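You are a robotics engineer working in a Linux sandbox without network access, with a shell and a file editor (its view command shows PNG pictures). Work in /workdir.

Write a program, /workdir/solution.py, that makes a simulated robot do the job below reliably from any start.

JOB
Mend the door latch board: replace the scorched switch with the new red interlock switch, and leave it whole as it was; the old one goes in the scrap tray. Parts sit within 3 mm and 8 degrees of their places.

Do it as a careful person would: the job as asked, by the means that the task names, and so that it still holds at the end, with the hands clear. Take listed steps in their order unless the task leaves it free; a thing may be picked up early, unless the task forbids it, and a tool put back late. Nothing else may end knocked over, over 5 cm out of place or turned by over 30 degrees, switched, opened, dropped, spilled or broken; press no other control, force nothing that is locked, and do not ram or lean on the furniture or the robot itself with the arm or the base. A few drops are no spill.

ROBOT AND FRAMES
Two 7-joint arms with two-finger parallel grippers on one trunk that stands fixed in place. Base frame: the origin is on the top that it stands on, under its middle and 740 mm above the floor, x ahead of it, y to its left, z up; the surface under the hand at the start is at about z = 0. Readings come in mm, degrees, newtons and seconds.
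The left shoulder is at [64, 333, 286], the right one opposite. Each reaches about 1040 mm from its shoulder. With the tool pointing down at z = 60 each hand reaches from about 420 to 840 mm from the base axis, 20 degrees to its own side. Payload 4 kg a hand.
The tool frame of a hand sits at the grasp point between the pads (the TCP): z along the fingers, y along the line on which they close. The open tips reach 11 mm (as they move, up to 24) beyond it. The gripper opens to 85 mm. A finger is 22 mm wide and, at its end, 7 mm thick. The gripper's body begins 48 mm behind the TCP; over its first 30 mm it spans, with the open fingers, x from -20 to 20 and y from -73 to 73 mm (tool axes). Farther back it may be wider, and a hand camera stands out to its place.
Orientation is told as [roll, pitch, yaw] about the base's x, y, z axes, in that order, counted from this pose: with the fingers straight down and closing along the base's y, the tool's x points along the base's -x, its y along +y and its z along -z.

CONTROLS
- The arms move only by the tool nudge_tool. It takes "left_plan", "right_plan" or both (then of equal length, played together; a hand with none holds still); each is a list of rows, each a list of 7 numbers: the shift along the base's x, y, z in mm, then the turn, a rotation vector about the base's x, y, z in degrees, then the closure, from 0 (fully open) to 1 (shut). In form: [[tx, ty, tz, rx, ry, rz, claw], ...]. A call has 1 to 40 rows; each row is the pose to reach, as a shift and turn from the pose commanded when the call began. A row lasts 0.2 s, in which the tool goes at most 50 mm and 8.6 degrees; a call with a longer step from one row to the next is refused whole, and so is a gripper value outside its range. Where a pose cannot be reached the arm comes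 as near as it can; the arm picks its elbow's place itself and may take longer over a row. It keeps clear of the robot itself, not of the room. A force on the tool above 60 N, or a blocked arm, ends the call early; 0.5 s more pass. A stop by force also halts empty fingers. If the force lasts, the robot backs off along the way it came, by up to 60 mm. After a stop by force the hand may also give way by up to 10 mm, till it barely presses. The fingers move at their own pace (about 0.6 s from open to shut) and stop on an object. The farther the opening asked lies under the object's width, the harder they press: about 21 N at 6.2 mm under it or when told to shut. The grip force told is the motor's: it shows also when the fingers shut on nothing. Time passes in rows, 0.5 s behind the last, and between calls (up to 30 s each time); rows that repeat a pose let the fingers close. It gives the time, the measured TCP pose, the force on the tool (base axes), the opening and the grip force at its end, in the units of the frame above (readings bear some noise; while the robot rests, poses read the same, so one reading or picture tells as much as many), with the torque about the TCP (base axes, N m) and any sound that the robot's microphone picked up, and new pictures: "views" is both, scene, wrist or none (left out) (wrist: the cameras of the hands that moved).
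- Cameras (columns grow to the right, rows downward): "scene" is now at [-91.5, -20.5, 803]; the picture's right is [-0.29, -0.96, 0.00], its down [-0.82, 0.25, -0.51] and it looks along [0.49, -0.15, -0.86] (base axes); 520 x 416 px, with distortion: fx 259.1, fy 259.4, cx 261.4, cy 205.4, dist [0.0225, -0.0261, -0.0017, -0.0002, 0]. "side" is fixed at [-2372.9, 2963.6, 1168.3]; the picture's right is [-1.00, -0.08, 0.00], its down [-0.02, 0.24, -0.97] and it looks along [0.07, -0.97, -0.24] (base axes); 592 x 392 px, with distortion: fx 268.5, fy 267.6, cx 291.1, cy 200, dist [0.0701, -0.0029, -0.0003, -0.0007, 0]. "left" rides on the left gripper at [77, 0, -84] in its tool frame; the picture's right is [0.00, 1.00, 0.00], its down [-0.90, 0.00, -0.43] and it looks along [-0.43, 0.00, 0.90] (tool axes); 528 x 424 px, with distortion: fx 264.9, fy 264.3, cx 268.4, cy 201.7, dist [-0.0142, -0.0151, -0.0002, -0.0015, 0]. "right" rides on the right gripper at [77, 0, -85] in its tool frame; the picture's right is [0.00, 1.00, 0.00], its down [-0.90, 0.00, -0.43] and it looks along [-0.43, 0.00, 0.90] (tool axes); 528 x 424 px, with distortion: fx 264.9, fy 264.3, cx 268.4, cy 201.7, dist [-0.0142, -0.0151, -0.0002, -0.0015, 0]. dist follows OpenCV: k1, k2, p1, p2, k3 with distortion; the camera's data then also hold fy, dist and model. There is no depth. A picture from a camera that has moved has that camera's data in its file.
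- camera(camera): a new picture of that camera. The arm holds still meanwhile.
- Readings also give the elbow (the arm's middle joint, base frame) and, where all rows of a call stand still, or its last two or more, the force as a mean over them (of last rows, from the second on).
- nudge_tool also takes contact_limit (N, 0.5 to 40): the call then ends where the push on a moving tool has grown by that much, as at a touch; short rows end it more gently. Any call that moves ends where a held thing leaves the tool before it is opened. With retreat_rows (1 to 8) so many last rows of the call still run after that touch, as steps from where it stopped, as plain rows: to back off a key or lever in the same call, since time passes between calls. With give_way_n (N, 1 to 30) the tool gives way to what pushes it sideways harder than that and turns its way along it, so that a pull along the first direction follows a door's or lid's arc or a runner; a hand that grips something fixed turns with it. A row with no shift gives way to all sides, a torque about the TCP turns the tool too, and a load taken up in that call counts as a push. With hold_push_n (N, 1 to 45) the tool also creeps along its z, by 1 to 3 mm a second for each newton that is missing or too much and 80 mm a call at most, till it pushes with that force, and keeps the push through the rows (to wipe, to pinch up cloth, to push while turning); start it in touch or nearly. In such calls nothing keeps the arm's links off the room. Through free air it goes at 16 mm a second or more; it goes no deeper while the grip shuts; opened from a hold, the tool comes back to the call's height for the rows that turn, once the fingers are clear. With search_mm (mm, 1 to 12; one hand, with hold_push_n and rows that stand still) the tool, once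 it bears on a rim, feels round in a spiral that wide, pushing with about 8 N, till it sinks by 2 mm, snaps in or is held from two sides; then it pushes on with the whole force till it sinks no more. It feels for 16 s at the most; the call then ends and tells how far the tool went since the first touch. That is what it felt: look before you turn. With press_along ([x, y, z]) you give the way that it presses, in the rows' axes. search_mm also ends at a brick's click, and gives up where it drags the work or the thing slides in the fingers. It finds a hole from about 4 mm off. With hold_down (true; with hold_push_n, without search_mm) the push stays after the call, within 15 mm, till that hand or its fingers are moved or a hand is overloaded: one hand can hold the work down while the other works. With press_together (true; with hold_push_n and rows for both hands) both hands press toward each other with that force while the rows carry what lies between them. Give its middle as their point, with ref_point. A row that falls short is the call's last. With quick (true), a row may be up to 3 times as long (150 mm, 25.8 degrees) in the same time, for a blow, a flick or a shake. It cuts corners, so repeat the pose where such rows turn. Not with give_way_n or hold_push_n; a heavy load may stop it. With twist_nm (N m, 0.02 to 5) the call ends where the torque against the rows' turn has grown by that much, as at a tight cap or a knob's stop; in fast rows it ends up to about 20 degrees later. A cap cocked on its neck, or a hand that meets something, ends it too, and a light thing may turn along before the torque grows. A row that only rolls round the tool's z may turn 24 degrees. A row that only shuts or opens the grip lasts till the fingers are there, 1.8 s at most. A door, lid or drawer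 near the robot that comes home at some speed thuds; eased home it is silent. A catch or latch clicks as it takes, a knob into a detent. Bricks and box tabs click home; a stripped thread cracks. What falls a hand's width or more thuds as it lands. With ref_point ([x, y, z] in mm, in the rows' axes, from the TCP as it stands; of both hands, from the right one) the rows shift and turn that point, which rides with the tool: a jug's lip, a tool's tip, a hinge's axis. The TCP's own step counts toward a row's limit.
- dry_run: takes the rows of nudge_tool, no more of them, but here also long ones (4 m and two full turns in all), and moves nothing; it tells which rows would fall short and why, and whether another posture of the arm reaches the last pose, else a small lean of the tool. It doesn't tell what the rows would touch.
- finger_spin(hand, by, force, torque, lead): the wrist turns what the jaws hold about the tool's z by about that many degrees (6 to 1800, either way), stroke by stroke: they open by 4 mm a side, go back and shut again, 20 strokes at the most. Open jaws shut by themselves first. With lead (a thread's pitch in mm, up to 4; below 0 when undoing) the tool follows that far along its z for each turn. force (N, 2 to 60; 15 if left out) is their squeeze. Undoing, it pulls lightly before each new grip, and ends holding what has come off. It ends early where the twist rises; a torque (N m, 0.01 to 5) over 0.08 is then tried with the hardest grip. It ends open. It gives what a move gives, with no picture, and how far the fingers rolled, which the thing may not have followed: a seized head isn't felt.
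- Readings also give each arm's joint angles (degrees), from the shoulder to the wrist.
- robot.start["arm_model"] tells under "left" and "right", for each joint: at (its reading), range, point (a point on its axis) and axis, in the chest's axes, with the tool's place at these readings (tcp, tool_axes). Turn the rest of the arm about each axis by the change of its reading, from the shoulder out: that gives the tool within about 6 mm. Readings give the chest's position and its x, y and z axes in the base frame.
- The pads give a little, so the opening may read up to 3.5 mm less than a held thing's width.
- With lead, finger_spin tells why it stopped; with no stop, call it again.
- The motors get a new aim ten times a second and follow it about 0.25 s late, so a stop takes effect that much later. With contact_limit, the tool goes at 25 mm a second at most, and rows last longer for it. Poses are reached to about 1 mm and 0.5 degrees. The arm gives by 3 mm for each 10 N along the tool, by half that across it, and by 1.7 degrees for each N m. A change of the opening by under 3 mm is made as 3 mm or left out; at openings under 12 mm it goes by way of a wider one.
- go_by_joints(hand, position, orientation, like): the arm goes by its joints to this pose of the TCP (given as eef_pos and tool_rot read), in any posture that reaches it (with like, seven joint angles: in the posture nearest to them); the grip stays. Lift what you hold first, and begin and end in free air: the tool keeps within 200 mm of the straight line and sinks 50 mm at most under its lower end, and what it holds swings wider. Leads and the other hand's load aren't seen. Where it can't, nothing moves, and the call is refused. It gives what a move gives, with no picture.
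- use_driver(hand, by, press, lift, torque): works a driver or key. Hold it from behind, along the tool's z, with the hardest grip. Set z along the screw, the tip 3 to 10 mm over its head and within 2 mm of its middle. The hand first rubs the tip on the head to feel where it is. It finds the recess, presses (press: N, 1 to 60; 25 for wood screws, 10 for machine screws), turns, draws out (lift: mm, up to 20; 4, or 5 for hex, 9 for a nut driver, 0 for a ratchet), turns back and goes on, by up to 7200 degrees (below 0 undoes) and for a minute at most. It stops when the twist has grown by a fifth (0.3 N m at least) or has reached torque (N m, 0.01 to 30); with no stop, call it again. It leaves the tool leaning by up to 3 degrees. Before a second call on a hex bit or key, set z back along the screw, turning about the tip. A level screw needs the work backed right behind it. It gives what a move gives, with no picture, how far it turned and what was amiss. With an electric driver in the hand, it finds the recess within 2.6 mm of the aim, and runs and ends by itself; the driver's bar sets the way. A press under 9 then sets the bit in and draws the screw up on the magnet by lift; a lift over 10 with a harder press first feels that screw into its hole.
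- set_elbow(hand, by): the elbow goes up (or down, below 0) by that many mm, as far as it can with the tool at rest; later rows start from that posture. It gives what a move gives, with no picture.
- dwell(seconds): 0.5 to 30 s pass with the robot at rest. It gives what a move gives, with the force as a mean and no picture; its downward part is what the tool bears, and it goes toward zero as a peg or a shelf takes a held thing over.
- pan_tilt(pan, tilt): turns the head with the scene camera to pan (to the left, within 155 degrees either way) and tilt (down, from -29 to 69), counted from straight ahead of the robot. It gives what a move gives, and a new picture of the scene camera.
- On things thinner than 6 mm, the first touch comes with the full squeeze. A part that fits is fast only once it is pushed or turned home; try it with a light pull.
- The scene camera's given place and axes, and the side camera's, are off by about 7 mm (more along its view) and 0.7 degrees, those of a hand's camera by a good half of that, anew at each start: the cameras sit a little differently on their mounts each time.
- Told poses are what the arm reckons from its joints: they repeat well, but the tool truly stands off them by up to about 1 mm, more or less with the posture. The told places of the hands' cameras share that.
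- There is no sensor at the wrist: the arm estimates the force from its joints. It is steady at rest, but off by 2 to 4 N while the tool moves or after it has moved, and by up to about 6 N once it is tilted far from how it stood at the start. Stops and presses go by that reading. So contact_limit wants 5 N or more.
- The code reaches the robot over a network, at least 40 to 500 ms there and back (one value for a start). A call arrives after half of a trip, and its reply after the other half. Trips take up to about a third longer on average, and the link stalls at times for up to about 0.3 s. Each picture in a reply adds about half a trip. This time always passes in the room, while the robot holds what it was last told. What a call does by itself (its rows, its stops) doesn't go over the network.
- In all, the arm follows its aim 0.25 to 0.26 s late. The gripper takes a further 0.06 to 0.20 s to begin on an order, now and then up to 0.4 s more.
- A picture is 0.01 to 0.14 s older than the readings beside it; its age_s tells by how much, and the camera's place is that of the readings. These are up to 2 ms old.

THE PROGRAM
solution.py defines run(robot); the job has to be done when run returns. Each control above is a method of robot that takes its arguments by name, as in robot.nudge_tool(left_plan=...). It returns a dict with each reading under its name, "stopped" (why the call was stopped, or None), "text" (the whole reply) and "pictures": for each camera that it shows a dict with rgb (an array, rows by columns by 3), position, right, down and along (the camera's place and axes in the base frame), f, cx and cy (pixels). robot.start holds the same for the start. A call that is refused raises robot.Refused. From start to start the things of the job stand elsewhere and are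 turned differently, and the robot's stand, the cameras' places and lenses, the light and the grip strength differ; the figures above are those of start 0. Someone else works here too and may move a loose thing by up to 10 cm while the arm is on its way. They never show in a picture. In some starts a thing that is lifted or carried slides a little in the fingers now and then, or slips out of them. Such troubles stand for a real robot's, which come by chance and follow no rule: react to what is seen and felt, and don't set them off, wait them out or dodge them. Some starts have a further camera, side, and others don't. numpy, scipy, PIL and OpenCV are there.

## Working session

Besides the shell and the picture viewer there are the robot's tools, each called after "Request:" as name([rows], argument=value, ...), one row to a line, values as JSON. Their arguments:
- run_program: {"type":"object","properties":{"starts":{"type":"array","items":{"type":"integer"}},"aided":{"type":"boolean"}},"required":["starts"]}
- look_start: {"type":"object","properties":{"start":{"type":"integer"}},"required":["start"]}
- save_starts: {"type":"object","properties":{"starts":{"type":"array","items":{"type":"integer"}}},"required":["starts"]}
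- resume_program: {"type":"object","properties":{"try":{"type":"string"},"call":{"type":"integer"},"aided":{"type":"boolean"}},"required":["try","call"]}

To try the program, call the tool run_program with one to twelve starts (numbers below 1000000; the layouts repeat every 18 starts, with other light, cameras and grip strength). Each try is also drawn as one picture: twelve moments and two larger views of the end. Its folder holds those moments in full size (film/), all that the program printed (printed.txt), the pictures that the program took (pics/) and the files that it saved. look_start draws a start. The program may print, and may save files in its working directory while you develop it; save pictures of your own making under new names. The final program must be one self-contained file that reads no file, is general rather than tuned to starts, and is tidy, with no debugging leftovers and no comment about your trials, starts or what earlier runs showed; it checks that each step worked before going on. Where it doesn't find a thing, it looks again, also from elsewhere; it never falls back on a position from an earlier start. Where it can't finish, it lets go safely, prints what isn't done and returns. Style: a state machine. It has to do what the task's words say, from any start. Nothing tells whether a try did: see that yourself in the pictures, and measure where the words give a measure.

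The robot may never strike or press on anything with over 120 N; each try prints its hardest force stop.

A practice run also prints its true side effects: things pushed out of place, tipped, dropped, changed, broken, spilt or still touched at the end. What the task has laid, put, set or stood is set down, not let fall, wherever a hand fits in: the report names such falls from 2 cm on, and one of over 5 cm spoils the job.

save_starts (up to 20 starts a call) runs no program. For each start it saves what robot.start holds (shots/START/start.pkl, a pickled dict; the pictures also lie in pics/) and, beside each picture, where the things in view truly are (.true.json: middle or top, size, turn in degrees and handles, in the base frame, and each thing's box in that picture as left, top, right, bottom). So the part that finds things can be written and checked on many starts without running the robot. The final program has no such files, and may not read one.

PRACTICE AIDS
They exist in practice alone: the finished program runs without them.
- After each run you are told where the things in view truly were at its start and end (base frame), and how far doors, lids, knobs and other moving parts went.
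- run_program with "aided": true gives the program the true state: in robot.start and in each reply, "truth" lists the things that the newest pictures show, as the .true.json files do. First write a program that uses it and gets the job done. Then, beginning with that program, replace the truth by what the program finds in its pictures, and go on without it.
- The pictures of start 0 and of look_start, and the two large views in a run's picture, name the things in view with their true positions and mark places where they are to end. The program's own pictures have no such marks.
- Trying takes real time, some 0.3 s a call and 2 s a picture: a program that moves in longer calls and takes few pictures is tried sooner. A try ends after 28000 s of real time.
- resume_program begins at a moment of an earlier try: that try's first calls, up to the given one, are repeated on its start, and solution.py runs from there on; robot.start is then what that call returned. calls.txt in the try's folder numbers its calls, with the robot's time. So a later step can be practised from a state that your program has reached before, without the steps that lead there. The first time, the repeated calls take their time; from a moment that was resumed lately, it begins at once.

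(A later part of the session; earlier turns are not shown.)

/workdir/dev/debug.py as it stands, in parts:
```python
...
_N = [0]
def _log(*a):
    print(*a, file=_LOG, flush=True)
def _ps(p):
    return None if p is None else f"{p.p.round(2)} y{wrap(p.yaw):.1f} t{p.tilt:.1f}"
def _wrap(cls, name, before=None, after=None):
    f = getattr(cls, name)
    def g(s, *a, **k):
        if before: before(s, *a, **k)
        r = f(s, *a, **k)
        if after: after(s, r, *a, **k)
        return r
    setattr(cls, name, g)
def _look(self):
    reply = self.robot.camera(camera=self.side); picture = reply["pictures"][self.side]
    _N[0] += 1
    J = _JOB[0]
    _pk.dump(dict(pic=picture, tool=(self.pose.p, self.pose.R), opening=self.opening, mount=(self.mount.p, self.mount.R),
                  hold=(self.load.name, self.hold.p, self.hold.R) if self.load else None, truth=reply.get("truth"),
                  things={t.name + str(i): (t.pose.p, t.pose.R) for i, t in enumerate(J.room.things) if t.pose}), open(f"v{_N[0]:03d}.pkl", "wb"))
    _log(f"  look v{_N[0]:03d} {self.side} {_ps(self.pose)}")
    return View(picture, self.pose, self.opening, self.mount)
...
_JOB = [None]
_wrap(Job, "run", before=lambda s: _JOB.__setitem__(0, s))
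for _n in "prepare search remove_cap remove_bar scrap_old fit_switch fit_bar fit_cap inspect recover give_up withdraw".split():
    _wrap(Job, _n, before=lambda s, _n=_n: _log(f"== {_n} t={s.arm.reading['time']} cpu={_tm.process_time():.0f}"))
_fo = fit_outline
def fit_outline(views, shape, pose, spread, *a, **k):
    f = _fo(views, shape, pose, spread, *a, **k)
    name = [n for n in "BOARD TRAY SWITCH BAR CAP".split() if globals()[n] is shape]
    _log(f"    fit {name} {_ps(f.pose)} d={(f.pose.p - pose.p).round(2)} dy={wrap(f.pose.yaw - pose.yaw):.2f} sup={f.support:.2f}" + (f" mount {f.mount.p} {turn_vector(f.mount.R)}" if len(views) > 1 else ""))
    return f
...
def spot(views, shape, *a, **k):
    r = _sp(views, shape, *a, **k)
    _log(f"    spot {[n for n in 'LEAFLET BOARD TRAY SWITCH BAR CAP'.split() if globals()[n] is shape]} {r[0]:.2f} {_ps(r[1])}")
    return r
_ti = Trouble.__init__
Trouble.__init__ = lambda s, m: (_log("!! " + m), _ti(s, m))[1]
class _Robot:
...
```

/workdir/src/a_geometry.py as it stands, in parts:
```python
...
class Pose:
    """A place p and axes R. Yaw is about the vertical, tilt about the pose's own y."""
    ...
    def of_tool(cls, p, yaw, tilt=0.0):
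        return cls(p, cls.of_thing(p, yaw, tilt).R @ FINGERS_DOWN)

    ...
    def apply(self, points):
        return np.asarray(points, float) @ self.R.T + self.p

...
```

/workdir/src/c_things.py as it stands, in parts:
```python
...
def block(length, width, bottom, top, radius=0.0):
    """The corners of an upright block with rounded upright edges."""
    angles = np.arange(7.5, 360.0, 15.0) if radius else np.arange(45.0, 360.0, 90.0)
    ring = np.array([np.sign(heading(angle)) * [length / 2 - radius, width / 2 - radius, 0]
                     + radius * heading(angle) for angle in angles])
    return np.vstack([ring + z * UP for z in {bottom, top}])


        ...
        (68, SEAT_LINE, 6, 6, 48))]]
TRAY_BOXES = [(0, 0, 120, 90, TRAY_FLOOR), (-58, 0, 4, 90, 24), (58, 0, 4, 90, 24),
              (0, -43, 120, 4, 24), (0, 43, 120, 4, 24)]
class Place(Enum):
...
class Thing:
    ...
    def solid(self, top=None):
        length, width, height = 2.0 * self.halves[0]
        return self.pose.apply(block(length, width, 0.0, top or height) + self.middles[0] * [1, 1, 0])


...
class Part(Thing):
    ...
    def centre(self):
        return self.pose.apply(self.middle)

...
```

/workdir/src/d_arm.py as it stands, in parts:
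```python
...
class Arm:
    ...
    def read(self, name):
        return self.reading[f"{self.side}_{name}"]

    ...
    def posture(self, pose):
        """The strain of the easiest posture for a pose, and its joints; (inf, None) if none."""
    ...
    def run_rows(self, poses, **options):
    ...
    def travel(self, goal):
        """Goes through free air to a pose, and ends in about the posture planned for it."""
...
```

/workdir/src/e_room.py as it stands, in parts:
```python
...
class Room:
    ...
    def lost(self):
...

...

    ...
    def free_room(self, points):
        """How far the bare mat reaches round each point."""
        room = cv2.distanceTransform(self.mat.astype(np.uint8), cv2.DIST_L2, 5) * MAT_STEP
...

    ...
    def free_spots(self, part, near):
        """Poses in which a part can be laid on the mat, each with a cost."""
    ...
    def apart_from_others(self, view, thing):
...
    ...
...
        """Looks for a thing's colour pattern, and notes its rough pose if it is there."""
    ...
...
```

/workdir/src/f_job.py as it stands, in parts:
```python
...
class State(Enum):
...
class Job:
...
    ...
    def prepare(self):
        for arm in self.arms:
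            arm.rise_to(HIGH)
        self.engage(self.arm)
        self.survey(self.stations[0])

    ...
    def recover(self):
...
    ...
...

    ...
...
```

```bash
        self.caps = [Cap(-68.0), Cap(68.0)]
        self.bar = Bar()
        self.old = Switch("scorched switch", Place.BOARD)
        self.new = Switch("red interlock switch", Place.LOOSE)
        self.kept = [*self.caps, self.bar, self.new]
        self.parts = [*self.kept, self.old]
        self.mat_points = grid_points((0.0, 0.0), MAT_RADIUS, MAT_STEP, 0.0)
        self.mat = np.zeros(self.mat_points.shape[:2], bool)        # where bare mat was seen

    def lost(self):
        return [thing for thing in (self.leaflet, self.board, self.tray, *self.parts) if thing.lost]

    def doubtful(self):
        return [part for part in self.parts if part.doubtful]

    def astray(self):
        """The loose parts that cannot be fitted from the way they lie."""
        return [part for part in self.kept if part.place is Place.LOOSE
                and not (part.upright and part.pose.p[2] <= TRAY_FLOOR)]

    def low_things(self, but=None):
        parts = [part for part in self.parts if part.place is not Place.HAND and part is not but]
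        return [thing for thing in (self.board, self.tray, *parts) if thing.pose is not None]

    def gap(self, points, but=None):
        """How far each point is from the table and the low things on it."""
        return np.min([points[..., 2]] + [thing.gap(points) for thing in self.low_things(but)], axis=0)

    def leaflet_gap(self, balls):
        """How far these balls keep from the leaflet, the one tall thing on the table."""
        if self.leaflet.pose is None:
            return np.inf
        x, y, z = self.leaflet.pose.local(balls[:, :3]).T
        foot, ridge, back = LEAFLET.corners[:3, 1:]
        front_gap = (z * ridge[0] - y * ridge[1]) / np.linalg.norm(ridge - foot)
        back_gap = (z * (back - ridge)[0] + (y - back[0]) * ridge[1]) / np.linalg.norm(ridge - back)
        across = np.maximum.reduce([front_gap, back_gap, z - ridge[1], np.zeros_like(z)])
        along = np.maximum(np.abs(x) - self.leaflet.halves[0, 0], 0.0)
        return (np.hypot(across, along) - balls[:, 3]).min() - 6.0

    # the mat

    def map_mat(self, views):
        for view in views:
            self.mat |= view.votes("green", view.project(self.mat_points)) > 0.9

    def on_map(self, values, points):
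        return sample(values.astype(np.float32), (points[..., :2] + MAT_RADIUS) / MAT_STEP)

    def on_table(self, points):
        seen = np.argwhere(self.mat)[:, ::-1].astype(np.int32)
        table = cv2.fillConvexPoly(np.zeros(self.mat.shape, np.uint8), cv2.convexHull(seen), 1)
        return self.on_map(table, points) > 0.5

    def free_room(self, points):
        """How far the bare mat reaches round each point."""
        room = cv2.distanceTransform(self.mat.astype(np.uint8), cv2.DIST_L2, 5) * MAT_STEP
        return np.min([self.on_map(room, points)]
                      + [thing.gap(points) for thing in self.low_things()], axis=0)

    def rule_out(self, point):
        self.mat &= flat_distance(self.mat_points, point) > 20.0

    def free_spots(self, part, near):
        """Poses in which a part can be laid on the mat, each with a cost."""
        centres = grid_points(near, 360.0, 20.0, 0.0).reshape(-1, 3)
        radius = min(part.halves.max(), 20.0)
        spots = []
        for yaw in range(0, 360, 30):
            axis = np.linspace(-1, 1, 5)[:, None] * heading(yaw) * (part.halves.max() - radius)
            room = self.free_room(centres[:, None] + axis).min(axis=1) - radius
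            axes = turn(yaw * UP)
            spots += [(flat_distance(centre, near) / 150.0, Pose(centre, axes))
                      for centre in centres[room > FINGER_ROOM]]
        return spots

    # finding things

    def apart_from_others(self, view, thing):
        """The view without the leaflet's drawings and whatever looks like this thing."""
        solids = [self.leaflet.pose.apply(LEAFLET.corners)]
        solids += [other.solid() for other in self.low_things(thing)
                   if other.shape is thing.shape and other is not thing and not other.lost]
        if thing.pose is None and not self.board.lost:
            solids.append(self.board.solid(40.0))
        return view.without(solids)

    def search(self, thing, views, centre, radius, floor=0.0):
        """Looks for a thing's colour pattern, and notes its rough pose if it is there."""
        if thing is self.leaflet:
            matches = [spot(views, LEAFLET, centre, radius)]
        elif self.leaflet.lost:
            return
        else:
            matches = [spot([self.apart_from_others(view, thing)], thing.shape, centre, radius,
                            floor, self.on_table) for view in views]
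        score, pose = max(matches, key=first)
        if score > FOUND:
            self.note(thing, pose, views)

    def note(self, thing, pose, views):
        """Takes an upright pose over, the right way round as far as the views tell."""
        if thing.pose and thing is not self.leaflet and abs(wrap(pose.yaw - thing.pose.yaw)) > 90:
            pose = pose.turned(180.0)
        if thing.shape.end_mark:
            colour, points = thing.shape.end_mark
            this, other = (max(view.share(colour, way.apply(points)) for view in views)
                           for way in (pose, pose.turned(180.0)))
            if other > this + 0.08:
                pose = pose.turned(180.0)
        thing.pose, thing.lost = pose, False
        for part in self.parts:
            if thing is self.board and part.place is Place.BOARD:
                part.pose = pose @ part.seat

    def measure(self, thing, view):
        """Measures a thing that ought to be in view; it may have been moved a little way."""
        upright = thing not in self.parts or thing.upright
        spread = (5, 5, 0, 0, 0, 0 if thing.shape is CAP and upright else 4)
        fit = fit_outline([view], thing.shape, thing.pose, spread)
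        if fit.support < MATCHED and upright:
            self.search(thing, [view], thing.pose.p, SEARCH_RADIUS, thing.pose.p[2])
            fit = fit_outline([view], thing.shape, thing.pose, spread)
        if fit.support < MATCHED:
            thing.lose()
            raise Trouble(f"the {thing.name} is not where it was")
        if upright:
            self.note(thing, fit.pose, [view])
        else:
            thing.pose = fit.pose

    def examine(self, part, views):
        """Finds from several close views how a part lies, any way up and at any height."""
        views = [self.apart_from_others(view, part) for view in views]
        rough = max((spot(views, part.shape, part.centre, 60.0, floor) for floor in (0, 12, 24, 36)),
                    key=first)[1]
        centre = rough.p + part.shape.pattern_height * UP
        yaws = rough.yaw + np.array((0,) if part is self.bar else (0, 45, 90, 135))
        starts = [part.posed(centre, turn(yaw * UP) @ rest) for rest in part.rests for yaw in yaws]
        fit = max((fit_outline(views, part.shape, start, (6, 6, 8, 8, 8, 20), reaches=(12, 7, 4, 2, 2))
                   for start in starts), key=lambda fit: fit.support)
        if fit.support < 0.4:
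            part.lose()
            raise Trouble(f"the {part.name} cannot be made out")
        part.pose, part.doubtful = self.right_side_up(part, fit.pose, views), False
        self.settle(part)

    def right_side_up(self, part, pose, views):
        """Of the four poses with this silhouette, the one whose marks are seen."""
        def likelihood(way):
            seen = [view.share(colour, way.apply(points)) for view in views
                    for colour, points, facing in part.marks
                    if view.faces(way.apply(points).mean(axis=0), way.R @ facing)]
            return sum(seen) + 0.05 * way.R[2, 2] + 0.01 * np.trace(way.R.T @ part.pose.R)

        half_turns = [np.eye(3), *turn(180.0 * np.eye(3))]
        return max((part.posed(pose.apply(part.middle), pose.R @ half) for half in half_turns),
                   key=likelihood)

    def settle(self, part):
        """Tells from a part's pose whether it is on its seat, in the tray or flat on a floor."""
        seat = self.board.pose @ part.seat
        if part.distance_from(seat) < 3.0 and part.turns_to_upright(part.pose.R) == 0:
            part.pose, part.place = seat, Place.BOARD
            return
        in_tray = self.tray.is_under(part.centre) and part.centre[2] < 20.0
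        part.place = Place.TRAY if in_tray and part is self.old else Place.LOOSE
        levelling = Rotation.align_vectors([UP], [part.upmost_axis()])[0].as_matrix()
        level = part.posed(part.centre, levelling @ part.pose.R)
        level = level.shifted((TRAY_FLOOR * in_tray - level.apply(part.shape.corners)[:, 2].min()) * UP)
        if part.distance_from(level) < 3.5:
            part.pose = level
EOF
python3 - <<'EOF'
import re
p='/workdir/src/a_geometry.py'; s=open(p).read()
s=s.replace('''def wrap(angle):''','''def first(pair):
    return pair[0]


def wrap(angle):''').rstrip('\n')+'\n'
open(p,'w').write(s)
p='/workdir/src/b_seeing.py'; s=open(p).read()
s='\n\n'+s.strip('\n')+'\n'
s=s.replace('''    def colour(self, name):''','''    def faces(self, point, normal):
        """Whether a surface with this normal shows itself to the camera."""
        sight = self.camera.p - point
        return sight @ normal > 0.2 * np.linalg.norm(sight)

    def colour(self, name):''')
open(p,'w').write(s)
p='/workdir/src/d_arm.py'; s=open(p).read()
s='\n\n'+s.strip('\n')+'\n'
s=s.replace("self.room.clearance(balls)","self.room.leaflet_gap(balls)")
s=s.replace('''    [0, 0, -75, 42], [0, 35, -45, 27], [0, -35, -45, 27], [0, 15, 3, 20], [0, -15, 3, 20],
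    [67, 0, -90, 30]], float)
''','''    [0, 0, -75, 42], [0, 35, -45, 27], [0, -35, -45, 27], [67, 0, -90, 30]], float)
FINGER_BALLS = np.array([[0, 15, 3, 20], [0, -15, 3, 20]], float)
''').replace("        balls = HAND_BALLS\n","        balls = np.vstack([HAND_BALLS, FINGER_BALLS])\n")
s=s.replace('''        if self.load and self.opening < self.load.width - 4:
            part, self.load = self.load, None
            part.pose, part.place, part.lost = self.pose @ self.hold, Place.LOOSE, True
''','''        if self.load and self.opening < 5.0:
            part, self.load = self.load, None
            part.pose = self.pose @ self.hold
            part.lose()
''')
s=s.replace("        self.hold = None                # its pose in the tool's frame","        self.hold = None                # the frame on which it will stand, in the tool's frame")
s=s.replace('''    def rise_to(self''','''    def feel_in(self):
        """From a touch on the tips of pins, feels round for the holes under a light push."""
        self.run_rows([self.aim] * 2, hold_push_n=9.0, search_mm=4.0, press_along=[0, 0, -1])
        self.aim = self.pose

    def rise_to(self''')
open(p,'w').write(s)
EOF
cat > src/f_job.py <<'EOF'


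# -------------------------------------------------------------------------------- job

HOVER = 100.0           # TCP height for carrying and for a close look
LOAD_HEIGHT = 68.0      # a carried part clears the board with its lowest corner this high
TOUCH = 7.0             # N
CAP_PUSH = 32.0         # N
MOST_TROUBLES = 20


class State(Enum):
    PREPARE = auto()
    SEARCH = auto()
    EXAMINE = auto()
    SET_RIGHT = auto()
    REMOVE_CAP = auto()
    REMOVE_BAR = auto()
    SCRAP_OLD = auto()
    FIT_SWITCH = auto()
    FIT_BAR = auto()
    FIT_CAP = auto()
    PRESS_CAP = auto()
    INSPECT = auto()
    RECOVER = auto()
    GIVE_UP = auto()
    WITHDRAW = auto()
    END = auto()


def cheapest(options, *extra_costs):
    """Of (cost, option) pairs the one that costs least once its extra costs are counted in."""
    best = (np.inf, None)
    for cost, option in sorted(options, key=first):
        if cost >= best[0]:
            break
        for extra_cost in extra_costs:
            if cost < best[0]:
                cost += extra_cost(option)
        if cost < best[0]:
            best = (cost, option)
    return best


class Job:
    """The state machine: each state does one step and checks it; what is known names the next."""

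    def __init__(self, robot):
        self.robot = robot
        self.room = Room()
        self.arms = [Arm(robot, side, self.room) for side in ("left", "right")]
        self.arm = min(self.arms, key=lambda arm: abs(arm.pose.p[1]))
        self.stations = [0.65 * (self.arms[0].pose.p + self.arms[1].pose.p) / 2.0]
        self.troubles = 0
        self.inspected = False

    def run(self):
        steps = {
            State.PREPARE: self.prepare, State.SEARCH: self.search,
            State.EXAMINE: self.examine, State.SET_RIGHT: self.set_right,
            State.REMOVE_CAP: self.remove_cap, State.REMOVE_BAR: self.remove_bar,
            State.SCRAP_OLD: self.scrap_old, State.FIT_SWITCH: self.fit_switch,
            State.FIT_BAR: self.fit_bar, State.FIT_CAP: self.fit_cap,
            State.PRESS_CAP: self.press_cap, State.INSPECT: self.inspect,
            State.RECOVER: self.recover, State.GIVE_UP: self.give_up, State.WITHDRAW: self.withdraw}
        state = State.PREPARE
        while state is not State.END:
            try:
                steps[state]()
                state = self.after_success(state)
            except (Trouble, self.robot.Refused) as trouble:
                print(f"{state.name}: {trouble}")
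                self.troubles += 1
                state = self.after_trouble(state)
        undone = self.undone()
        print("Not done: " + "; ".join(undone) if undone else "The latch board is mended.")

    def after_success(self, state):
        room = self.room
        if state in (State.GIVE_UP, State.WITHDRAW):
            return State.WITHDRAW if state is State.GIVE_UP else State.END
        if room.lost():
            return State.SEARCH
        if room.doubtful():
            return State.EXAMINE
        if room.astray():
            return State.SET_RIGHT
        if room.new.place is not Place.BOARD:
            if any(cap.place is Place.BOARD for cap in room.caps):
                return State.REMOVE_CAP
            if room.bar.place is Place.BOARD:
                return State.REMOVE_BAR
        if room.old.place is not Place.TRAY:
            return State.SCRAP_OLD
        if room.new.place is not Place.BOARD:
            return State.FIT_SWITCH
        if room.bar.place is not Place.BOARD:
            return State.FIT_BAR
        if any(cap.place is Place.BOARD and not cap.fast for cap in room.caps):
            return State.PRESS_CAP
        if any(cap.place is not Place.BOARD for cap in room.caps):
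            return State.FIT_CAP
        return State.WITHDRAW if self.inspected else State.INSPECT

    def after_trouble(self, state):
        if state in (State.GIVE_UP, State.WITHDRAW):
            return self.after_success(state)
        return State.RECOVER if self.troubles < MOST_TROUBLES else State.GIVE_UP

    def undone(self):
        room = self.room
        undone = [f"the {part.name} is not on the board" for part in room.kept
                  if part.place is not Place.BOARD]
        undone += [f"a {cap.name} is not pushed home" for cap in room.caps
                   if cap.place is Place.BOARD and not cap.fast]
        if room.old.place is not Place.TRAY:
            undone.append(f"the {room.old.name} is not in the scrap tray")
        return undone or ([] if self.inspected else ["the last inspection"])

    # states

    def prepare(self):
        for arm in self.arms:
            arm.rise_to(HIGH)
        self.engage(self.arm)
        self.survey(self.stations[0])

    def search(self):
        thing = self.room.lost()[0]
        if thing.pose is not None:
            for view in self.views_of(thing.pose.p, 230.0):
                self.room.search(thing, [view], thing.pose.p, 1.5 * SEARCH_RADIUS)
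                if not thing.lost:
                    return
        self.survey(self.next_station())
        if thing.lost:
            raise Trouble(f"the {thing.name} is not to be seen")

    def examine(self):
        part = self.room.doubtful()[0]
        self.engage(self.arm_for(part.centre))
        self.calibrate()
        self.arm.set_opening(FULL_OPENING)
        views = list(self.views_of(part.centre, HOVER, ahead=-30.0))
        if len(views) < 2:
            raise Trouble(f"no camera can be brought near the {part.name}")
        self.room.examine(part, views)

    def set_right(self):
        """Brings a fallen part onto the mat, or a quarter turn nearer to upright."""
        part = self.room.astray()[0]
        wrong_side_up = part.turns_to_upright(part.pose.R) > 0
        turn_over = (wrong_side_up and part is not self.room.bar
                     and not self.room.board.is_under(part.centre))
        spots = self.room.free_spots(part, part.centre)
        self.take(part, spots, turn_over)
        self.put_on_mat(spots, topple=wrong_side_up and part is self.room.bar)

    def remove_cap(self):
        cap = next(cap for cap in self.room.caps if cap.place is Place.BOARD)
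        cap.fast = False
        self.lay_aside(cap)

    def remove_bar(self):
        self.lay_aside(self.room.bar)

    def scrap_old(self):
        tray, old = self.room.tray, self.room.old
        spots = [(0.0, Pose.of_thing(TRAY_FLOOR * UP, yaw)) for yaw in range(0, 360, 30)]
        self.take(old, on(tray, spots))
        spot_in_tray = self.carry_to(tray, spots)[0]
        self.set_down(tray.pose @ spot_in_tray)
        self.let_go(Place.TRAY)
        self.check_scrapped([self.look_from_above()])

    def fit_switch(self):
        self.fit(self.room.new)

    def fit_bar(self):
        self.fit(self.room.bar)

    def fit_cap(self):
        self.fit(next(cap for cap in self.room.caps if cap.place is not Place.BOARD))

    def press_cap(self):
        """Presses a cap that has not snapped on with the tips of the shut fingers."""
        cap = next(cap for cap in self.room.caps if cap.place is Place.BOARD and not cap.fast)
        hold = self.hover_over(cap, [(0.0, cap.pose)])
        arm = self.arm
        arm.set_opening(0.0)
        top = cap.corners[:, 2].max()
        axes = (cap.pose @ hold.taking).R
        lowest_edge = [PAD_HALF_WIDTH * -np.sign(np.round(axes[2, 0], 1)), 0.0, TIP_REACH]
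        tool = Pose(cap.pose.at_height(top).p - axes @ lowest_edge, axes)
        arm.straight(tool.shifted(12.0 * UP), 3.0, contact_limit=TOUCH)
        touch = arm.straight(tool.shifted(-6.0 * UP), 1.0, contact_limit=TOUCH)
        if not touch["stopped"] or arm.pose.p[2] > tool.p[2] + 4.0:
            cap.lose()
            raise Trouble(f"the {cap.name} does not stand as high as it should")
        snapped, pushed = self.push_home(16.0)
        cap.fast = snapped or pushed
        self.check_seated(cap, self.look_from_above())
        if not cap.fast:
            raise Trouble(f"the {cap.name} was not pushed hard enough")

    def inspect(self):
        """A last look at the scrap tray and at the caps, which hold bar and switch down."""
        room = self.room
        self.check_scrapped(self.views_of(room.tray.pose.p, 180.0))
        self.engage(self.arm_for(room.board.pose.p))
        self.calibrate()
        views = list(self.views_of(room.board.pose.p, 130.0, ahead=35.0, count=2))
        if not views:
            raise Trouble("no camera can be brought over the board")
        for cap in room.caps:
            self.check_seated(cap, *views)
        self.inspected = True

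    def recover(self):
        """Gets the hand empty and clear, so that any step can follow."""
        arm = self.arm
        if arm.folded:
            return
        if not arm.load:
            arm.set_opening(max(arm.opening + 4.0, 20.0))
        arm.rise_to(HOVER, 10.0)
        if arm.load:
            self.put_on_mat(self.room.free_spots(arm.load, arm.pose.p))

    def give_up(self):
        arm = self.arm
        if arm.load:
            arm.straight(arm.aim.at_height(10.0), 3.0, contact_limit=TOUCH)
            self.let_go(Place.LOOSE)

    def withdraw(self):
        if not self.arm.folded:
            self.arm.rise_to(HOVER + 50.0)

    # looking

    def engage(self, arm):
        for other in self.arms:
            if other is not arm:
                other.fold()
        self.arm = arm
        arm.unfold()

    def arm_for(self, point):
        """The working arm, unless the other one is clearly better placed to look at a point."""
        return min(self.arms, key=lambda arm: abs(flat_distance(point, arm.linkage.shoulder) - 430.0)
                   + 150.0 * (arm is not self.arm))

    def views_of(self, point, z, ahead=0.0, count=4):
        """Yields pictures of a point from several sides."""
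        self.engage(self.arm_for(point))
        for pose in self.arm.viewpoints(point, z, ahead, count):
            self.arm.travel(pose)
            yield self.arm.look()

    def look_from_above(self):
        self.arm.rise_to(HOVER, 10.0)
        return self.arm.look()

    def survey(self, station):
        views = list(self.views_of(station, HIGH))
        self.room.map_mat(views)
        for thing in self.room.lost() if self.room.mat.any() and views else []:
            self.room.search(thing, views, station, 500.0)

    def next_station(self):
        """A place over bare mat, within reach and well off those looked from so far."""
        points = self.room.mat_points[::8, ::8].reshape(-1, 3)
        points = points[(self.room.free_room(points) > 70.0) & (np.linalg.norm(points, axis=1) < 520.0)]
        if not len(points):
            return self.stations[0]
        apart = np.min([flat_distance(points, station) for station in self.stations], axis=0)
        self.stations.append(points[np.abs(apart - 260.0).argmin()])
        return self.stations[-1]

    def calibrate(self):
        """Finds, once, the camera's true place on the hand from views of the white plate."""
        arm, board = self.arm, self.room.board
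        if arm.calibrated:
            return
        views = []
        for pose in arm.viewpoints(board.pose.p, 130.0, 35.0, 4, sway=25.0):
            arm.travel(pose)
            views.append(arm.look())
        if len(views) < 2:
            raise Trouble(f"the {arm.side} camera cannot be brought over the board")
        self.room.search(board, views, board.pose.p, SEARCH_RADIUS)
        fit = fit_outline(views, BOARD, board.pose, (10, 10, 0, 0, 0, 5),
                          mount_spread=(4, 4, 7, 0.4, 0.4, 0.4), reaches=(20, 12, 6, 3, 2, 2))
        if fit.support < MATCHED:
            board.lose()
            raise Trouble("the views of the latch board do not agree")
        for view in views:
            view.camera = view.camera @ fit.mount
        self.room.note(board, fit.pose, views)
        arm.mount, arm.calibrated = fit.mount, True

    def past_load(self, view):
        return view.without([(view.tool @ self.arm.hold).apply(self.arm.load.shape.corners)])

    def measure_hold(self, view):
        """Measures how the part sits between the fingers."""
        arm, part = self.arm, self.arm.load
        long = part is self.room.bar
        fit = fit_outline([view], part.shape, view.tool @ arm.hold, (4, 1, 0, 0, 3 * long, 1 * long),
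                          axes=turn(view.tool.yaw * UP))
        if fit.support < 0.3:
            raise Trouble(f"the {part.name} sits badly in the fingers")
        arm.hold = view.tool.inverse() @ fit.pose

    def check_seated(self, part, *views):
        for view in views:
            self.room.measure(self.room.board, view)
            spread = (2, 2, 0, 0, 0, 0 if part.shape is CAP else 2)
            fit = fit_outline([view], part.shape, part.pose, spread, reaches=(4, 2, 2))
            if fit.support > MATCHED and part.distance_from(fit.pose) < 2.5:
                return
        part.lose()
        raise Trouble(f"the {part.name} is not seen in its place")

    def check_scrapped(self, views):
        room = self.room
        for view in views:
            score, pose = spot([view], SWITCH, room.tray.pose.p, 60.0, TRAY_FLOOR, room.tray.is_under)
            if score > FOUND:
                room.old.pose = pose
                return
        room.old.lose()
        raise Trouble(f"the {room.old.name} is not seen in the tray")

    # planning

    def effort(self, arm, tool):
        """How hard it is to work at a tool pose, and to see the board from there."""
        if np.any(self.room.gap(tool.apply(HAND_BALLS[:, :3])) < HAND_BALLS[:, 3] + 2.0):
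            return np.inf
        effort = arm.posture(tool)[0]
        if effort < np.inf:
            effort = max(effort, arm.posture(tool.at_height(HOVER))[0])
        if self.room.board.is_under(tool.p):
            effort += self.room.board.gap(tool.apply(HAND_BALLS[-1, :3]) * [1, 1, 0]) / 60.0
        return effort

    def whim(self, options):
        """After troubles the costs are blurred, so that other ways get tried."""
        blur = np.random.default_rng(self.troubles).uniform(0.0, 0.5 * self.troubles, len(options))
        return [(cost + extra, option) for (cost, option), extra in zip(options, blur)]

    def best_target(self, arm, putting, targets, yaw):
        """The easiest of the targets for a hand that comes turned to `yaw`, with its cost."""
        return cheapest(targets, lambda target: abs(wrap(target.yaw + putting.yaw - yaw)) / 360.0,
                        lambda target: self.effort(arm, target @ putting))

    def best_grasp(self, part, targets, turn_over=False):
        """The easiest arm and hold for taking a part to one of the targets; None if none."""
        def taking_cost(grasp):
            arm, hold = grasp
            tool = part.pose @ hold.taking
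            return abs(wrap(tool.yaw - arm.pose.yaw)) / 360.0 + self.effort(arm, tool)

        def putting_cost(grasp):
            arm, hold = grasp
            return self.best_target(arm, hold.putting, targets, (part.pose @ hold.taking).yaw)[0]

        holds = part.holds(lambda points: self.room.gap(points, but=part), turn_over)
        grasps = [(cost + 2.0 * (arm is not self.arm), (arm, hold))
                  for arm in self.arms for cost, hold in holds]
        return cheapest(self.whim(grasps), taking_cost, putting_cost)[1]

    # handling

    def lay_aside(self, part):
        spots = self.room.free_spots(part, part.centre)
        self.take(part, spots)
        self.put_on_mat(spots)

    def take(self, part, targets, turn_over=False):
        """Takes a part up for one of the targets, or else lays it nearer to them."""
        if self.best_grasp(part, targets, turn_over):
            self.pick(part, targets, turn_over)
            return
        goal = min(targets, key=first)[1].p if targets else part.centre
        spots = self.whim(self.room.free_spots(part, goal))
        self.pick(part, spots)
        self.put_on_mat(spots)
        raise Trouble(f"the {part.name} had to be laid elsewhere first")

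    def hover_over(self, part, targets, turn_over=False):
        """Brings a hand over a part, measures where that is now, and gives the hold for it."""
        for _ in range(5):
            grasp = self.best_grasp(part, targets, turn_over)
            if not grasp:
                raise Trouble(f"no hand can reach the {part.name}")
            arm, hold = grasp
            self.engage(arm)
            if not arm.calibrated:
                self.calibrate()
                continue
            planned = part.pose @ hold.taking
            arm.travel(planned.at_height(HOVER))
            arm.set_opening(hold.width + FINGER_PLAY)
            self.room.measure(self.room.board if part.place is Place.BOARD else part, arm.look())
            if planned.is_near(part.pose @ hold.taking, 15.0, 10.0):
                return hold
        raise Trouble(f"the {part.name} does not stay put")

    def pick(self, part, targets, turn_over=False):
        hold = self.hover_over(part, targets, turn_over)
        arm, seated = self.arm, part.place is Place.BOARD
        arm.straight((part.pose @ hold.taking).shifted(20.0 * UP))
        self.room.measure(self.room.board if seated else part, arm.look())
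        tool = part.pose @ hold.taking
        if flat_distance(tool.p, arm.pose.p) > 5.0:
            raise Trouble(f"the {part.name} has been moved")
        arm.straight(tool, 3.0, contact_limit=TOUCH)
        if arm.pose.p[2] > tool.p[2] + 2.5:
            part.lose()
            raise Trouble(f"the fingers met something above the {part.name}")
        arm.set_opening(0.0)
        if abs(arm.opening - hold.width) > 2.5:
            part.lose()
            raise Trouble(f"the fingers did not get hold of the {part.name}")
        arm.load, arm.hold = part, arm.pose.inverse() @ tool @ hold.putting.inverse()
        part.place = Place.HAND
        arm.straight(arm.aim.shifted((6.0 + part.pin_length * seated) * UP), 2.0, contact_limit=35.0)
        arm.rise_to(max(HOVER, LOAD_HEIGHT + tool.p[2] - part.corners[:, 2].min()), 10.0)

    def carry_over(self, targets):
        """Carries the load over the easiest of the targets, and gives that."""
        arm, putting = self.arm, self.arm.hold.inverse()
        target = self.best_target(arm, putting, targets, arm.pose.yaw)[1]
        if target is None:
            raise Trouble(f"the {arm.side} hand finds no place for the {arm.load.name}")
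        arm.travel((target @ putting).at_height(HOVER))
        return target

    def carry_to(self, thing, targets):
        """Carries the load over one of these poses in a thing's frame; gives it, and the view."""
        for _ in range(4):
            before = thing.pose
            target = before.inverse() @ self.carry_over(on(thing, targets))
            view = self.arm.look()
            self.room.measure(thing, self.past_load(view))
            if thing.pose.is_near(before, 15.0, 10.0):
                return target, view
        raise Trouble(f"the {thing.name} does not stay put")

    def put_on_mat(self, spots, topple=False):
        arm, part = self.arm, self.arm.load
        stays_upright = part.upright and abs(part.centre[2] - part.middle[2] - part.pose.p[2]) < 0.1
        target = self.carry_over(spots)
        length, width = part.halves[0, :2] + 18.0
        area = flat_grid(np.arange(-length, length, 2.0), np.arange(-width, width, 2.0), 0.0)
        if self.past_load(arm.look()).share("green", target.apply(area)) < 0.93:
            self.room.rule_out(target.p)
            raise Trouble(f"the place meant for the {part.name} is not free")
        self.set_down(target)
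        self.let_go(Place.LOOSE)
        if topple:
            self.push_over()
        part.doubtful = part.doubtful or not stays_upright
        view = self.look_from_above()
        if not part.doubtful:
            self.room.measure(part, view)

    def set_down(self, target):
        """Lowers the load till it rests on the target's floor."""
        arm, part = self.arm, self.arm.load
        tool = target @ arm.hold.inverse()
        arm.straight(tool.at_height(min(tool.p[2] + 30.0, arm.aim.p[2])), 10.0)
        touch = arm.straight(tool.shifted(-7.0 * UP), 2.0, contact_limit=TOUCH)
        rest = arm.pose @ arm.hold
        if not touch["stopped"] or rest.p[2] > target.p[2] + 12.0:
            self.room.rule_out(target.p)
            raise Trouble(f"the {part.name} found no footing")
        part.pose = Pose.of_thing(rest.p, rest.yaw).at_height(target.p[2])

    def let_go(self, place):
        arm = self.arm
        arm.load.place, arm.load = place, None
        arm.set_opening(arm.opening + FINGER_PLAY + 2.0)

    def push_over(self):
        """Tips the bar, which stands on edge between the open fingers, onto its face."""
        arm = self.arm
        droop = PAD_HALF_WIDTH * abs(arm.aim.R[2, 0])
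        tips = arm.aim.apply([0.0, 0.0, TIP_REACH])[2] - droop
        arm.straight(arm.aim.shifted((12.0 - tips) * UP))
        arm.straight(arm.aim @ Pose([0.0, arm.opening / 2.0 + 8.0, 0.0]), 2.0, contact_limit=TOUCH)

    def fit(self, part):
        """Puts a part on its pins or posts, if it can the way round that it was."""
        board = self.room.board
        seats = [(2.5 * bool(yaw), part.seat.turned(yaw)) for yaw in part.turns]
        self.take(part, on(board, seats))
        arm = self.arm
        seat, view = self.carry_to(board, seats)
        self.measure_hold(view)
        ready = (board.pose @ seat).shifted((part.pin_length + 4.0) * UP)
        arm.straight(ready @ arm.hold.inverse(), 3.0, contact_limit=TOUCH)
        view = arm.look()
        self.measure_hold(view)
        self.room.measure(board, self.past_load(view))

        tool = board.pose @ seat @ arm.hold.inverse()
        arm.straight(tool.at_height(arm.aim.p[2]))
        arm.straight(tool.shifted(-6.0 * UP), 1.0, contact_limit=TOUCH)
        if arm.pose.p[2] > tool.p[2] + 3.5:
            arm.feel_in()
        if arm.pose.p[2] > tool.p[2] + 3.5:
            raise Trouble(f"the {part.name} did not go on")
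        if part in self.room.caps:
            part.fast = self.push_home(8.0)[0]
        part.pose = board.pose @ part.seat
        self.let_go(Place.BOARD)
        self.check_seated(part, self.look_from_above())

    def push_home(self, depth):
        """Pushes straight down and eases off; tells if it snapped, and if the push got firm."""
        arm = self.arm
        start = arm.aim
        reply = arm.straight(start.shifted(-depth * UP), 0.5, contact_limit=CAP_PUSH)
        arm.straight(start.at_height(arm.pose.p[2]), contact_limit=40.0)
        return "snap" in reply["text"], bool(reply["stopped"])


def on(thing, targets):
    """Targets that are given in a thing's frame, in the base frame."""
    return [(cost, thing.pose @ pose) for cost, pose in targets]


def run(robot):
    Job(robot).run()
EOF
```

```text
(no output)
```

```bash
cd /workdir && python3 - <<'EOF'
p='src/f_job.py'; s=open(p).read()
def rep(a,b):
    global s
    assert s.count(a)==1,(s.count(a),a); s=s.replace(a,b)
rep('''        stays_upright = part.upright and abs(part.centre[2] - part.middle[2] - part.pose.p[2]) < 0.1
''','')
rep('''        part.doubtful = part.doubtful or not stays_upright
''','')
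rep('''        part.place = Place.HAND
''','''        part.place, part.doubtful = Place.HAND, turn_over or not part.upright
''')
rep('''MOST_TROUBLES = 20
''','''MOST_TROUBLES = 10      # on end, with no part brought to its place in between
MOST_STEPS = 150
''')
rep('''        self.troubles = 0
        self.inspected''','''        self.steps = 0
        self.troubles = 0
        self.inspected''')
rep('''        while state is not State.END:
            try:''','''        while state is not State.END:
            self.steps += 1
            try:''')
rep('''        if room.lost():
            return State.SEARCH
''','''        if state in HEADWAY:
            self.troubles = 0
        if self.steps > MOST_STEPS:
            return State.GIVE_UP
        if room.lost():
            return State.SEARCH
''')
rep('''    END = auto()

''','''    END = auto()


HEADWAY = (State.REMOVE_CAP, State.REMOVE_BAR, State.SCRAP_OLD,
           State.FIT_SWITCH, State.FIT_BAR, State.FIT_CAP)

''')
open(p,'w').write(s)
p='src/e_room.py'; s=open(p).read()
rep('''            solids.append(self.board.solid(40.0))
''','''            solids.append(self.board.solid(40.0))
        if thing is self.bar:
            solids += [self.board.pose.apply(rim) for rim in BOARD_RIMS]
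''')
rep('''        views = [self.apart_from_others(view, part) for view in views]
        rough = max((spot(views, part.shape, part.centre, 60.0, floor) for floor in (0, 12, 24, 36)),''','''        apart = [self.apart_from_others(view, part) for view in views]
        rough = max((spot(apart, part.shape, part.centre, 60.0, floor) for floor in (0, 12, 24, 36)),''')
open(p,'w').write(s)
p='src/c_things.py'; s=open(p).read()
rep('''TRAY_BOXES =''','''BOARD_RIMS = [      # the base's dark edges, which look like the bar
    block(180.0, width, 0.0, 16.0) + [0, y, 0] for y, width in ((47.0, 15.0), (-42.5, 6.0))]
TRAY_BOXES =''')
open(p,'w').write(s)
p='dev/debug.py'; s=open(p).read()
rep("enumerate(J.room.things)","enumerate([J.room.leaflet, J.room.board, J.room.tray, *J.room.parts])")
rep('"prepare search remove_cap','"prepare search examine set_right press_cap remove_cap')
rep('''    _log(f"    fit {name}''','''    if _QUIET[0]: return f
    _log(f"    fit {name[0]}''')
rep('''    _log(f"    spot {''','''    if not _QUIET[0]: _log(f"    spot {''')
rep('''_fo = fit_outline''','''_QUIET = [False]; _TRUTH = [None]
def _ex_after(s, r, part, views):
    _QUIET[0] = False
    t = [x for x in _TRUTH[0] or [] if x["name"] == part.name]
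    t = min(t, key=lambda x: np.linalg.norm(part.centre - x["centre"])) if t else None
    _log(f"    EXAM v{_N[0]:03d} {part.name} c={part.centre.round(1)} up={part.pose.R[2]} {part.place.name} sup={_BEST[0]:.2f} " + (f"truth c={t['centre']} tilt={t['tilt']} err={np.linalg.norm(part.centre - t['centre']):.1f}" if t else ""))
def _ex_before(s, part, views):
    _QUIET[0] = True; _BEST[0] = 0
    _pk.dump(dict(name=part.name, index=s.parts.index(part), n=_N[0], count=len(views), places=[p.place.name for p in s.parts], truth=_TRUTH[0]), open(f"ex{_N[0]:03d}.pkl", "wb"))
_BEST = [0]
_wrap(Room, "examine", _ex_before, _ex_after)
_fo = fit_outline''')
rep('''    name = [n for n in "BOARD''','''    _BEST[0] = max(_BEST[0], f.support)
    name = [n for n in "BOARD''')
rep('''    _N[0] += 1
''','''    _N[0] += 1
    _TRUTH[0] = reply.get("truth")
''')
rep('''Trouble.__init__ = lambda s, m: (_log("!! " + m), _ti(s, m))[1]''','''Trouble.__init__ = lambda s, m: (_log("!! " + m + (f" (best {_BEST[0]:.2f} v{_N[0]:03d})" if _QUIET[0] else "")), _QUIET.__setitem__(0, False), _ti(s, m))[2]''')
open(p,'w').write(s+'\n')
EOF
cat > build.sh <<'EOF'
#!/bin/bash
cd /workdir; cat src/[a-z]_*.py > solution.py
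[ "$1" = final ] || cat dev/debug.py >> solution.py
[ -f dev/scn_$1.py ] && cat dev/scn_$1.py >> solution.py
python3 -m py_compile solution.py && wc -l solution.py
EOF
cat > dev/scn_gallery.py <<'EOF'

# ---- practice scenario: drop parts over free mat again and again, and examine them
def _drop(J, rng, where=None, tilt=None):
    arm = J.arm
    for _ in range(30):
        p = where() if where else cheapest(J.whim(J.room.free_spots(arm.load, arm.pose.p)), lambda t: rng.uniform(0, .5) + max(0, 75 - J.room.free_room(t.p[None])[0]) / 10)[1].p
        pose = Pose.of_tool([p[0], p[1], 100.0], arm.pose.yaw + rng.uniform(-40, 40), rng.uniform(0, 55) if tilt is None else tilt)
        if arm.posture(pose)[0] < 3: break
    arm.travel(pose)
    _log("   DROP", arm.load.name, _ps(pose))
    part = arm.load; arm.load = None
    kick = rng.uniform(-9, 9)
    arm.claw = 1 - (arm.opening + 8) / FULL_OPENING
    arm.run_rows([arm.aim @ Pose([0, kick * k, 0]) for k in (0, 0, 1, 2, 3, 3)])
    arm.load = part; arm.claw = 1.0
    arm.run_rows([arm.aim] * 4)
def _gallery(J):
    _JOB[0] = J; rng = np.random.default_rng(int(abs(J.arm.pose.p[0]) * 1000)); room = J.room
    J.prepare()
    while room.lost(): J.search()
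    for part, n in ((room.new, 4), (room.caps[0], 4)):
        for i in range(n):
            try:
                J.pick(part, room.free_spots(part, part.centre)); _drop(J, rng)
            except Trouble as e: pass
            J.recover()
            for _ in range(3):
                try:
                    while room.lost(): J.search()
                    while room.doubtful(): J.examine()
                    break
                except Trouble: J.recover()
            else: return
Job.run = _gallery
EOF
./build.sh gallery
```

```text
1786 solution.py
```

Request:
run_program(starts=[8,11,17], aided=true)

```text
start 8: the program ran to its end; ended at 489 s after 228 calls; force stops 0; side effects: none; picture: runs/018_start8/film.png
truly, at the start (base frame, mm): latch board middle [230.0, -23.0, 24.0], turned -76.0 degrees; grey monitor switch middle [225.0, 16.0, 24.0], turned -76.0 degrees; red interlock switch middle [256.0, 206.0, 5.0], turned 81.0 degrees; blue sensing switch middle [243.0, -62.0, 24.0], turned -76.0 degrees; keeper bar middle [230.0, -23.0, 34.0], turned -76.0 degrees; retainer cap middle [214.0, 44.0, 47.0], turned -76.0 degrees; retainer cap middle [246.0, -89.0, 47.0], turned -76.0 degrees; scorched switch middle [234.0, -23.0, 24.0], turned -76.0 degrees; scrap top [287.0, -235.0, 4.0], turned -90.0 degrees; leaflet middle [523.0, 63.0, 133.0], turned -86.0 degrees; scrap tray middle [287.0, -235.0, 12.0], turned -90.0 degrees
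truly, at the end (base frame, mm): latch board middle [230.0, -23.0, 24.0], turned -76.0 degrees; grey monitor switch middle [225.0, 16.0, 24.0], turned -76.0 degrees; red interlock switch middle [182.0, 152.0, 5.0], turned 121.0 degrees; blue sensing switch middle [243.0, -62.0, 24.0], turned -76.0 degrees; keeper bar middle [230.0, -23.0, 34.0], turned -76.0 degrees; retainer cap middle [313.0, 95.0, 8.0], turned 175.0 degrees; retainer cap middle [246.0, -89.0, 47.0], turned -76.0 degrees; scorched switch middle [234.0, -23.0, 24.0], turned -76.0 degrees; scrap top [287.0, -235.0, 4.0], turned -90.0 degrees; leaflet middle [523.0, 63.0, 133.0], turned -86.0 degrees; scrap tray middle [287.0, -235.0, 12.0], turned -90.0 degrees

start 11: the program crashed; ended at 114 s after 57 calls; force stops 0; side effects: lb red is still touched; picture: runs/018_start11/film.png
truly, at the start (base frame, mm): latch board middle [280.0, 114.0, 24.0], turned -93.0 degrees; grey monitor switch middle [286.0, 152.0, 24.0], turned -93.0 degrees; red interlock switch middle [176.0, -156.0, 5.0], turned 117.0 degrees; blue sensing switch middle [283.0, 72.0, 24.0], turned -93.0 degrees; keeper bar middle [280.0, 114.0, 34.0], turned -93.0 degrees; retainer cap middle [284.0, 181.0, 47.0], turned -93.0 degrees; retainer cap middle [277.0, 46.0, 47.0], turned -93.0 degrees; scorched switch middle [285.0, 112.0, 24.0], turned -93.0 degrees; scrap top [287.0, -235.0, 4.0], turned -90.0 degrees; leaflet middle [571.0, -21.0, 133.0], turned -93.0 degrees; scrap tray middle [287.0, -235.0, 12.0], turned -90.0 degrees
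truly, at the end (base frame, mm): latch board middle [280.0, 114.0, 24.0], turned -93.0 degrees; red interlock switch middle [138.0, -77.0, 88.0], turned 97.0 degrees; scrap top [287.0, -235.0, 4.0], turned -90.0 degrees; scrap tray middle [287.0, -235.0, 12.0], turned -90.0 degrees; leaflet middle [571.0, -21.0, 133.0], turned -93.0 degrees
Traceback (most recent call last):
  File "solution.py", line 1751, in run
    _run(_Robot(robot))
    ~~~~^^^^^^^^^^^^^^^
  File "solution.py", line 1672, in run
    Job(robot).run()
    ~~~~~~~~~~~~~~^^
  File "solution.py", line 1776, in _gallery
    J.pick(part, room.free_spots(part, part.centre)); _drop(J, rng)
                                                      ~~~~~^^^^^^^^
  File "solution.py", line 1761, in _drop
    arm.travel(pose)
    ~~~~~~~~~~^^^^^^
  File "solution.py", line 883, in travel
    self.by_joints(joints, goal)
    ~~~~~~~~~~~~~~^^^^^^^^^^^^^^
  File "solution.py", line 862, in by_joints
    self.reading.update(self.robot.go_by_joints(
                        ~~~~~~~~~~~~~~~~~~~~~~~^
  File "solution.py", line 1738, in call
    try: r = getattr(s.r, name)(**k)
             ~~~~~~~~~~~~~~~~~~^^^^^
Refused: it found no way there; nothing moved

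start 17: the program crashed; ended at 84 s after 34 calls; force stops 0; side effects: lb red is still touched; picture: runs/018_start17/film.png
truly, at the start (base frame, mm): latch board middle [219.0, 16.0, 24.0], turned -68.0 degrees; red interlock switch middle [248.0, 183.0, 5.0], turned 78.0 degrees; keeper bar middle [219.0, 16.0, 34.0], turned -68.0 degrees; retainer cap middle [194.0, 79.0, 47.0], turned -68.0 degrees; retainer cap middle [245.0, -47.0, 47.0], turned -68.0 degrees; scrap top [237.0, -185.0, 4.0], turned -90.0 degrees; leaflet middle [516.0, -16.0, 133.0], turned -84.0 degrees; scrap tray middle [237.0, -185.0, 12.0], turned -90.0 degrees
truly, at the end (base frame, mm): latch board middle [219.0, 16.0, 24.0], turned -68.0 degrees; grey monitor switch middle [209.0, 53.0, 24.0], turned -68.0 degrees; red interlock switch middle [231.0, 177.0, 78.0], turned 83.0 degrees; keeper bar middle [219.0, 16.0, 34.0], turned -68.0 degrees; retainer cap middle [194.0, 79.0, 47.0], turned -68.0 degrees; retainer cap middle [245.0, -47.0, 47.0], turned -68.0 degrees; scrap top [237.0, -185.0, 4.0], turned -90.0 degrees; leaflet middle [516.0, -16.0, 133.0], turned -84.0 degrees; scrap tray middle [237.0, -185.0, 12.0], turned -90.0 degrees
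Traceback (most recent call last):
  File "solution.py", line 1751, in run
    _run(_Robot(robot))
    ~~~~^^^^^^^^^^^^^^^
  File "solution.py", line 1672, in run
    Job(robot).run()
    ~~~~~~~~~~~~~~^^
  File "solution.py", line 1776, in _gallery
    J.pick(part, room.free_spots(part, part.centre)); _drop(J, rng)
                                                      ~~~~~^^^^^^^^
  File "solution.py", line 1761, in _drop
    arm.travel(pose)
    ~~~~~~~~~~^^^^^^
  File "solution.py", line 879, in travel
    self.catch_up(leg)
    ~~~~~~~~~~~~~^^^^^
  File "solution.py", line 892, in catch_up
    self.by_joints(joints, leg[-1])
    ~~~~~~~~~~~~~~^^^^^^^^^^^^^^^^^
  File "solution.py", line 862, in by_joints
    self.reading.update(self.robot.go_by_joints(
                        ~~~~~~~~~~~~~~~~~~~~~~~^
  File "solution.py", line 1738, in call
    try: r = getattr(s.r, name)(**k)
             ~~~~~~~~~~~~~~~~~~^^^^^
Refused: it found no way there; nothing moved
```

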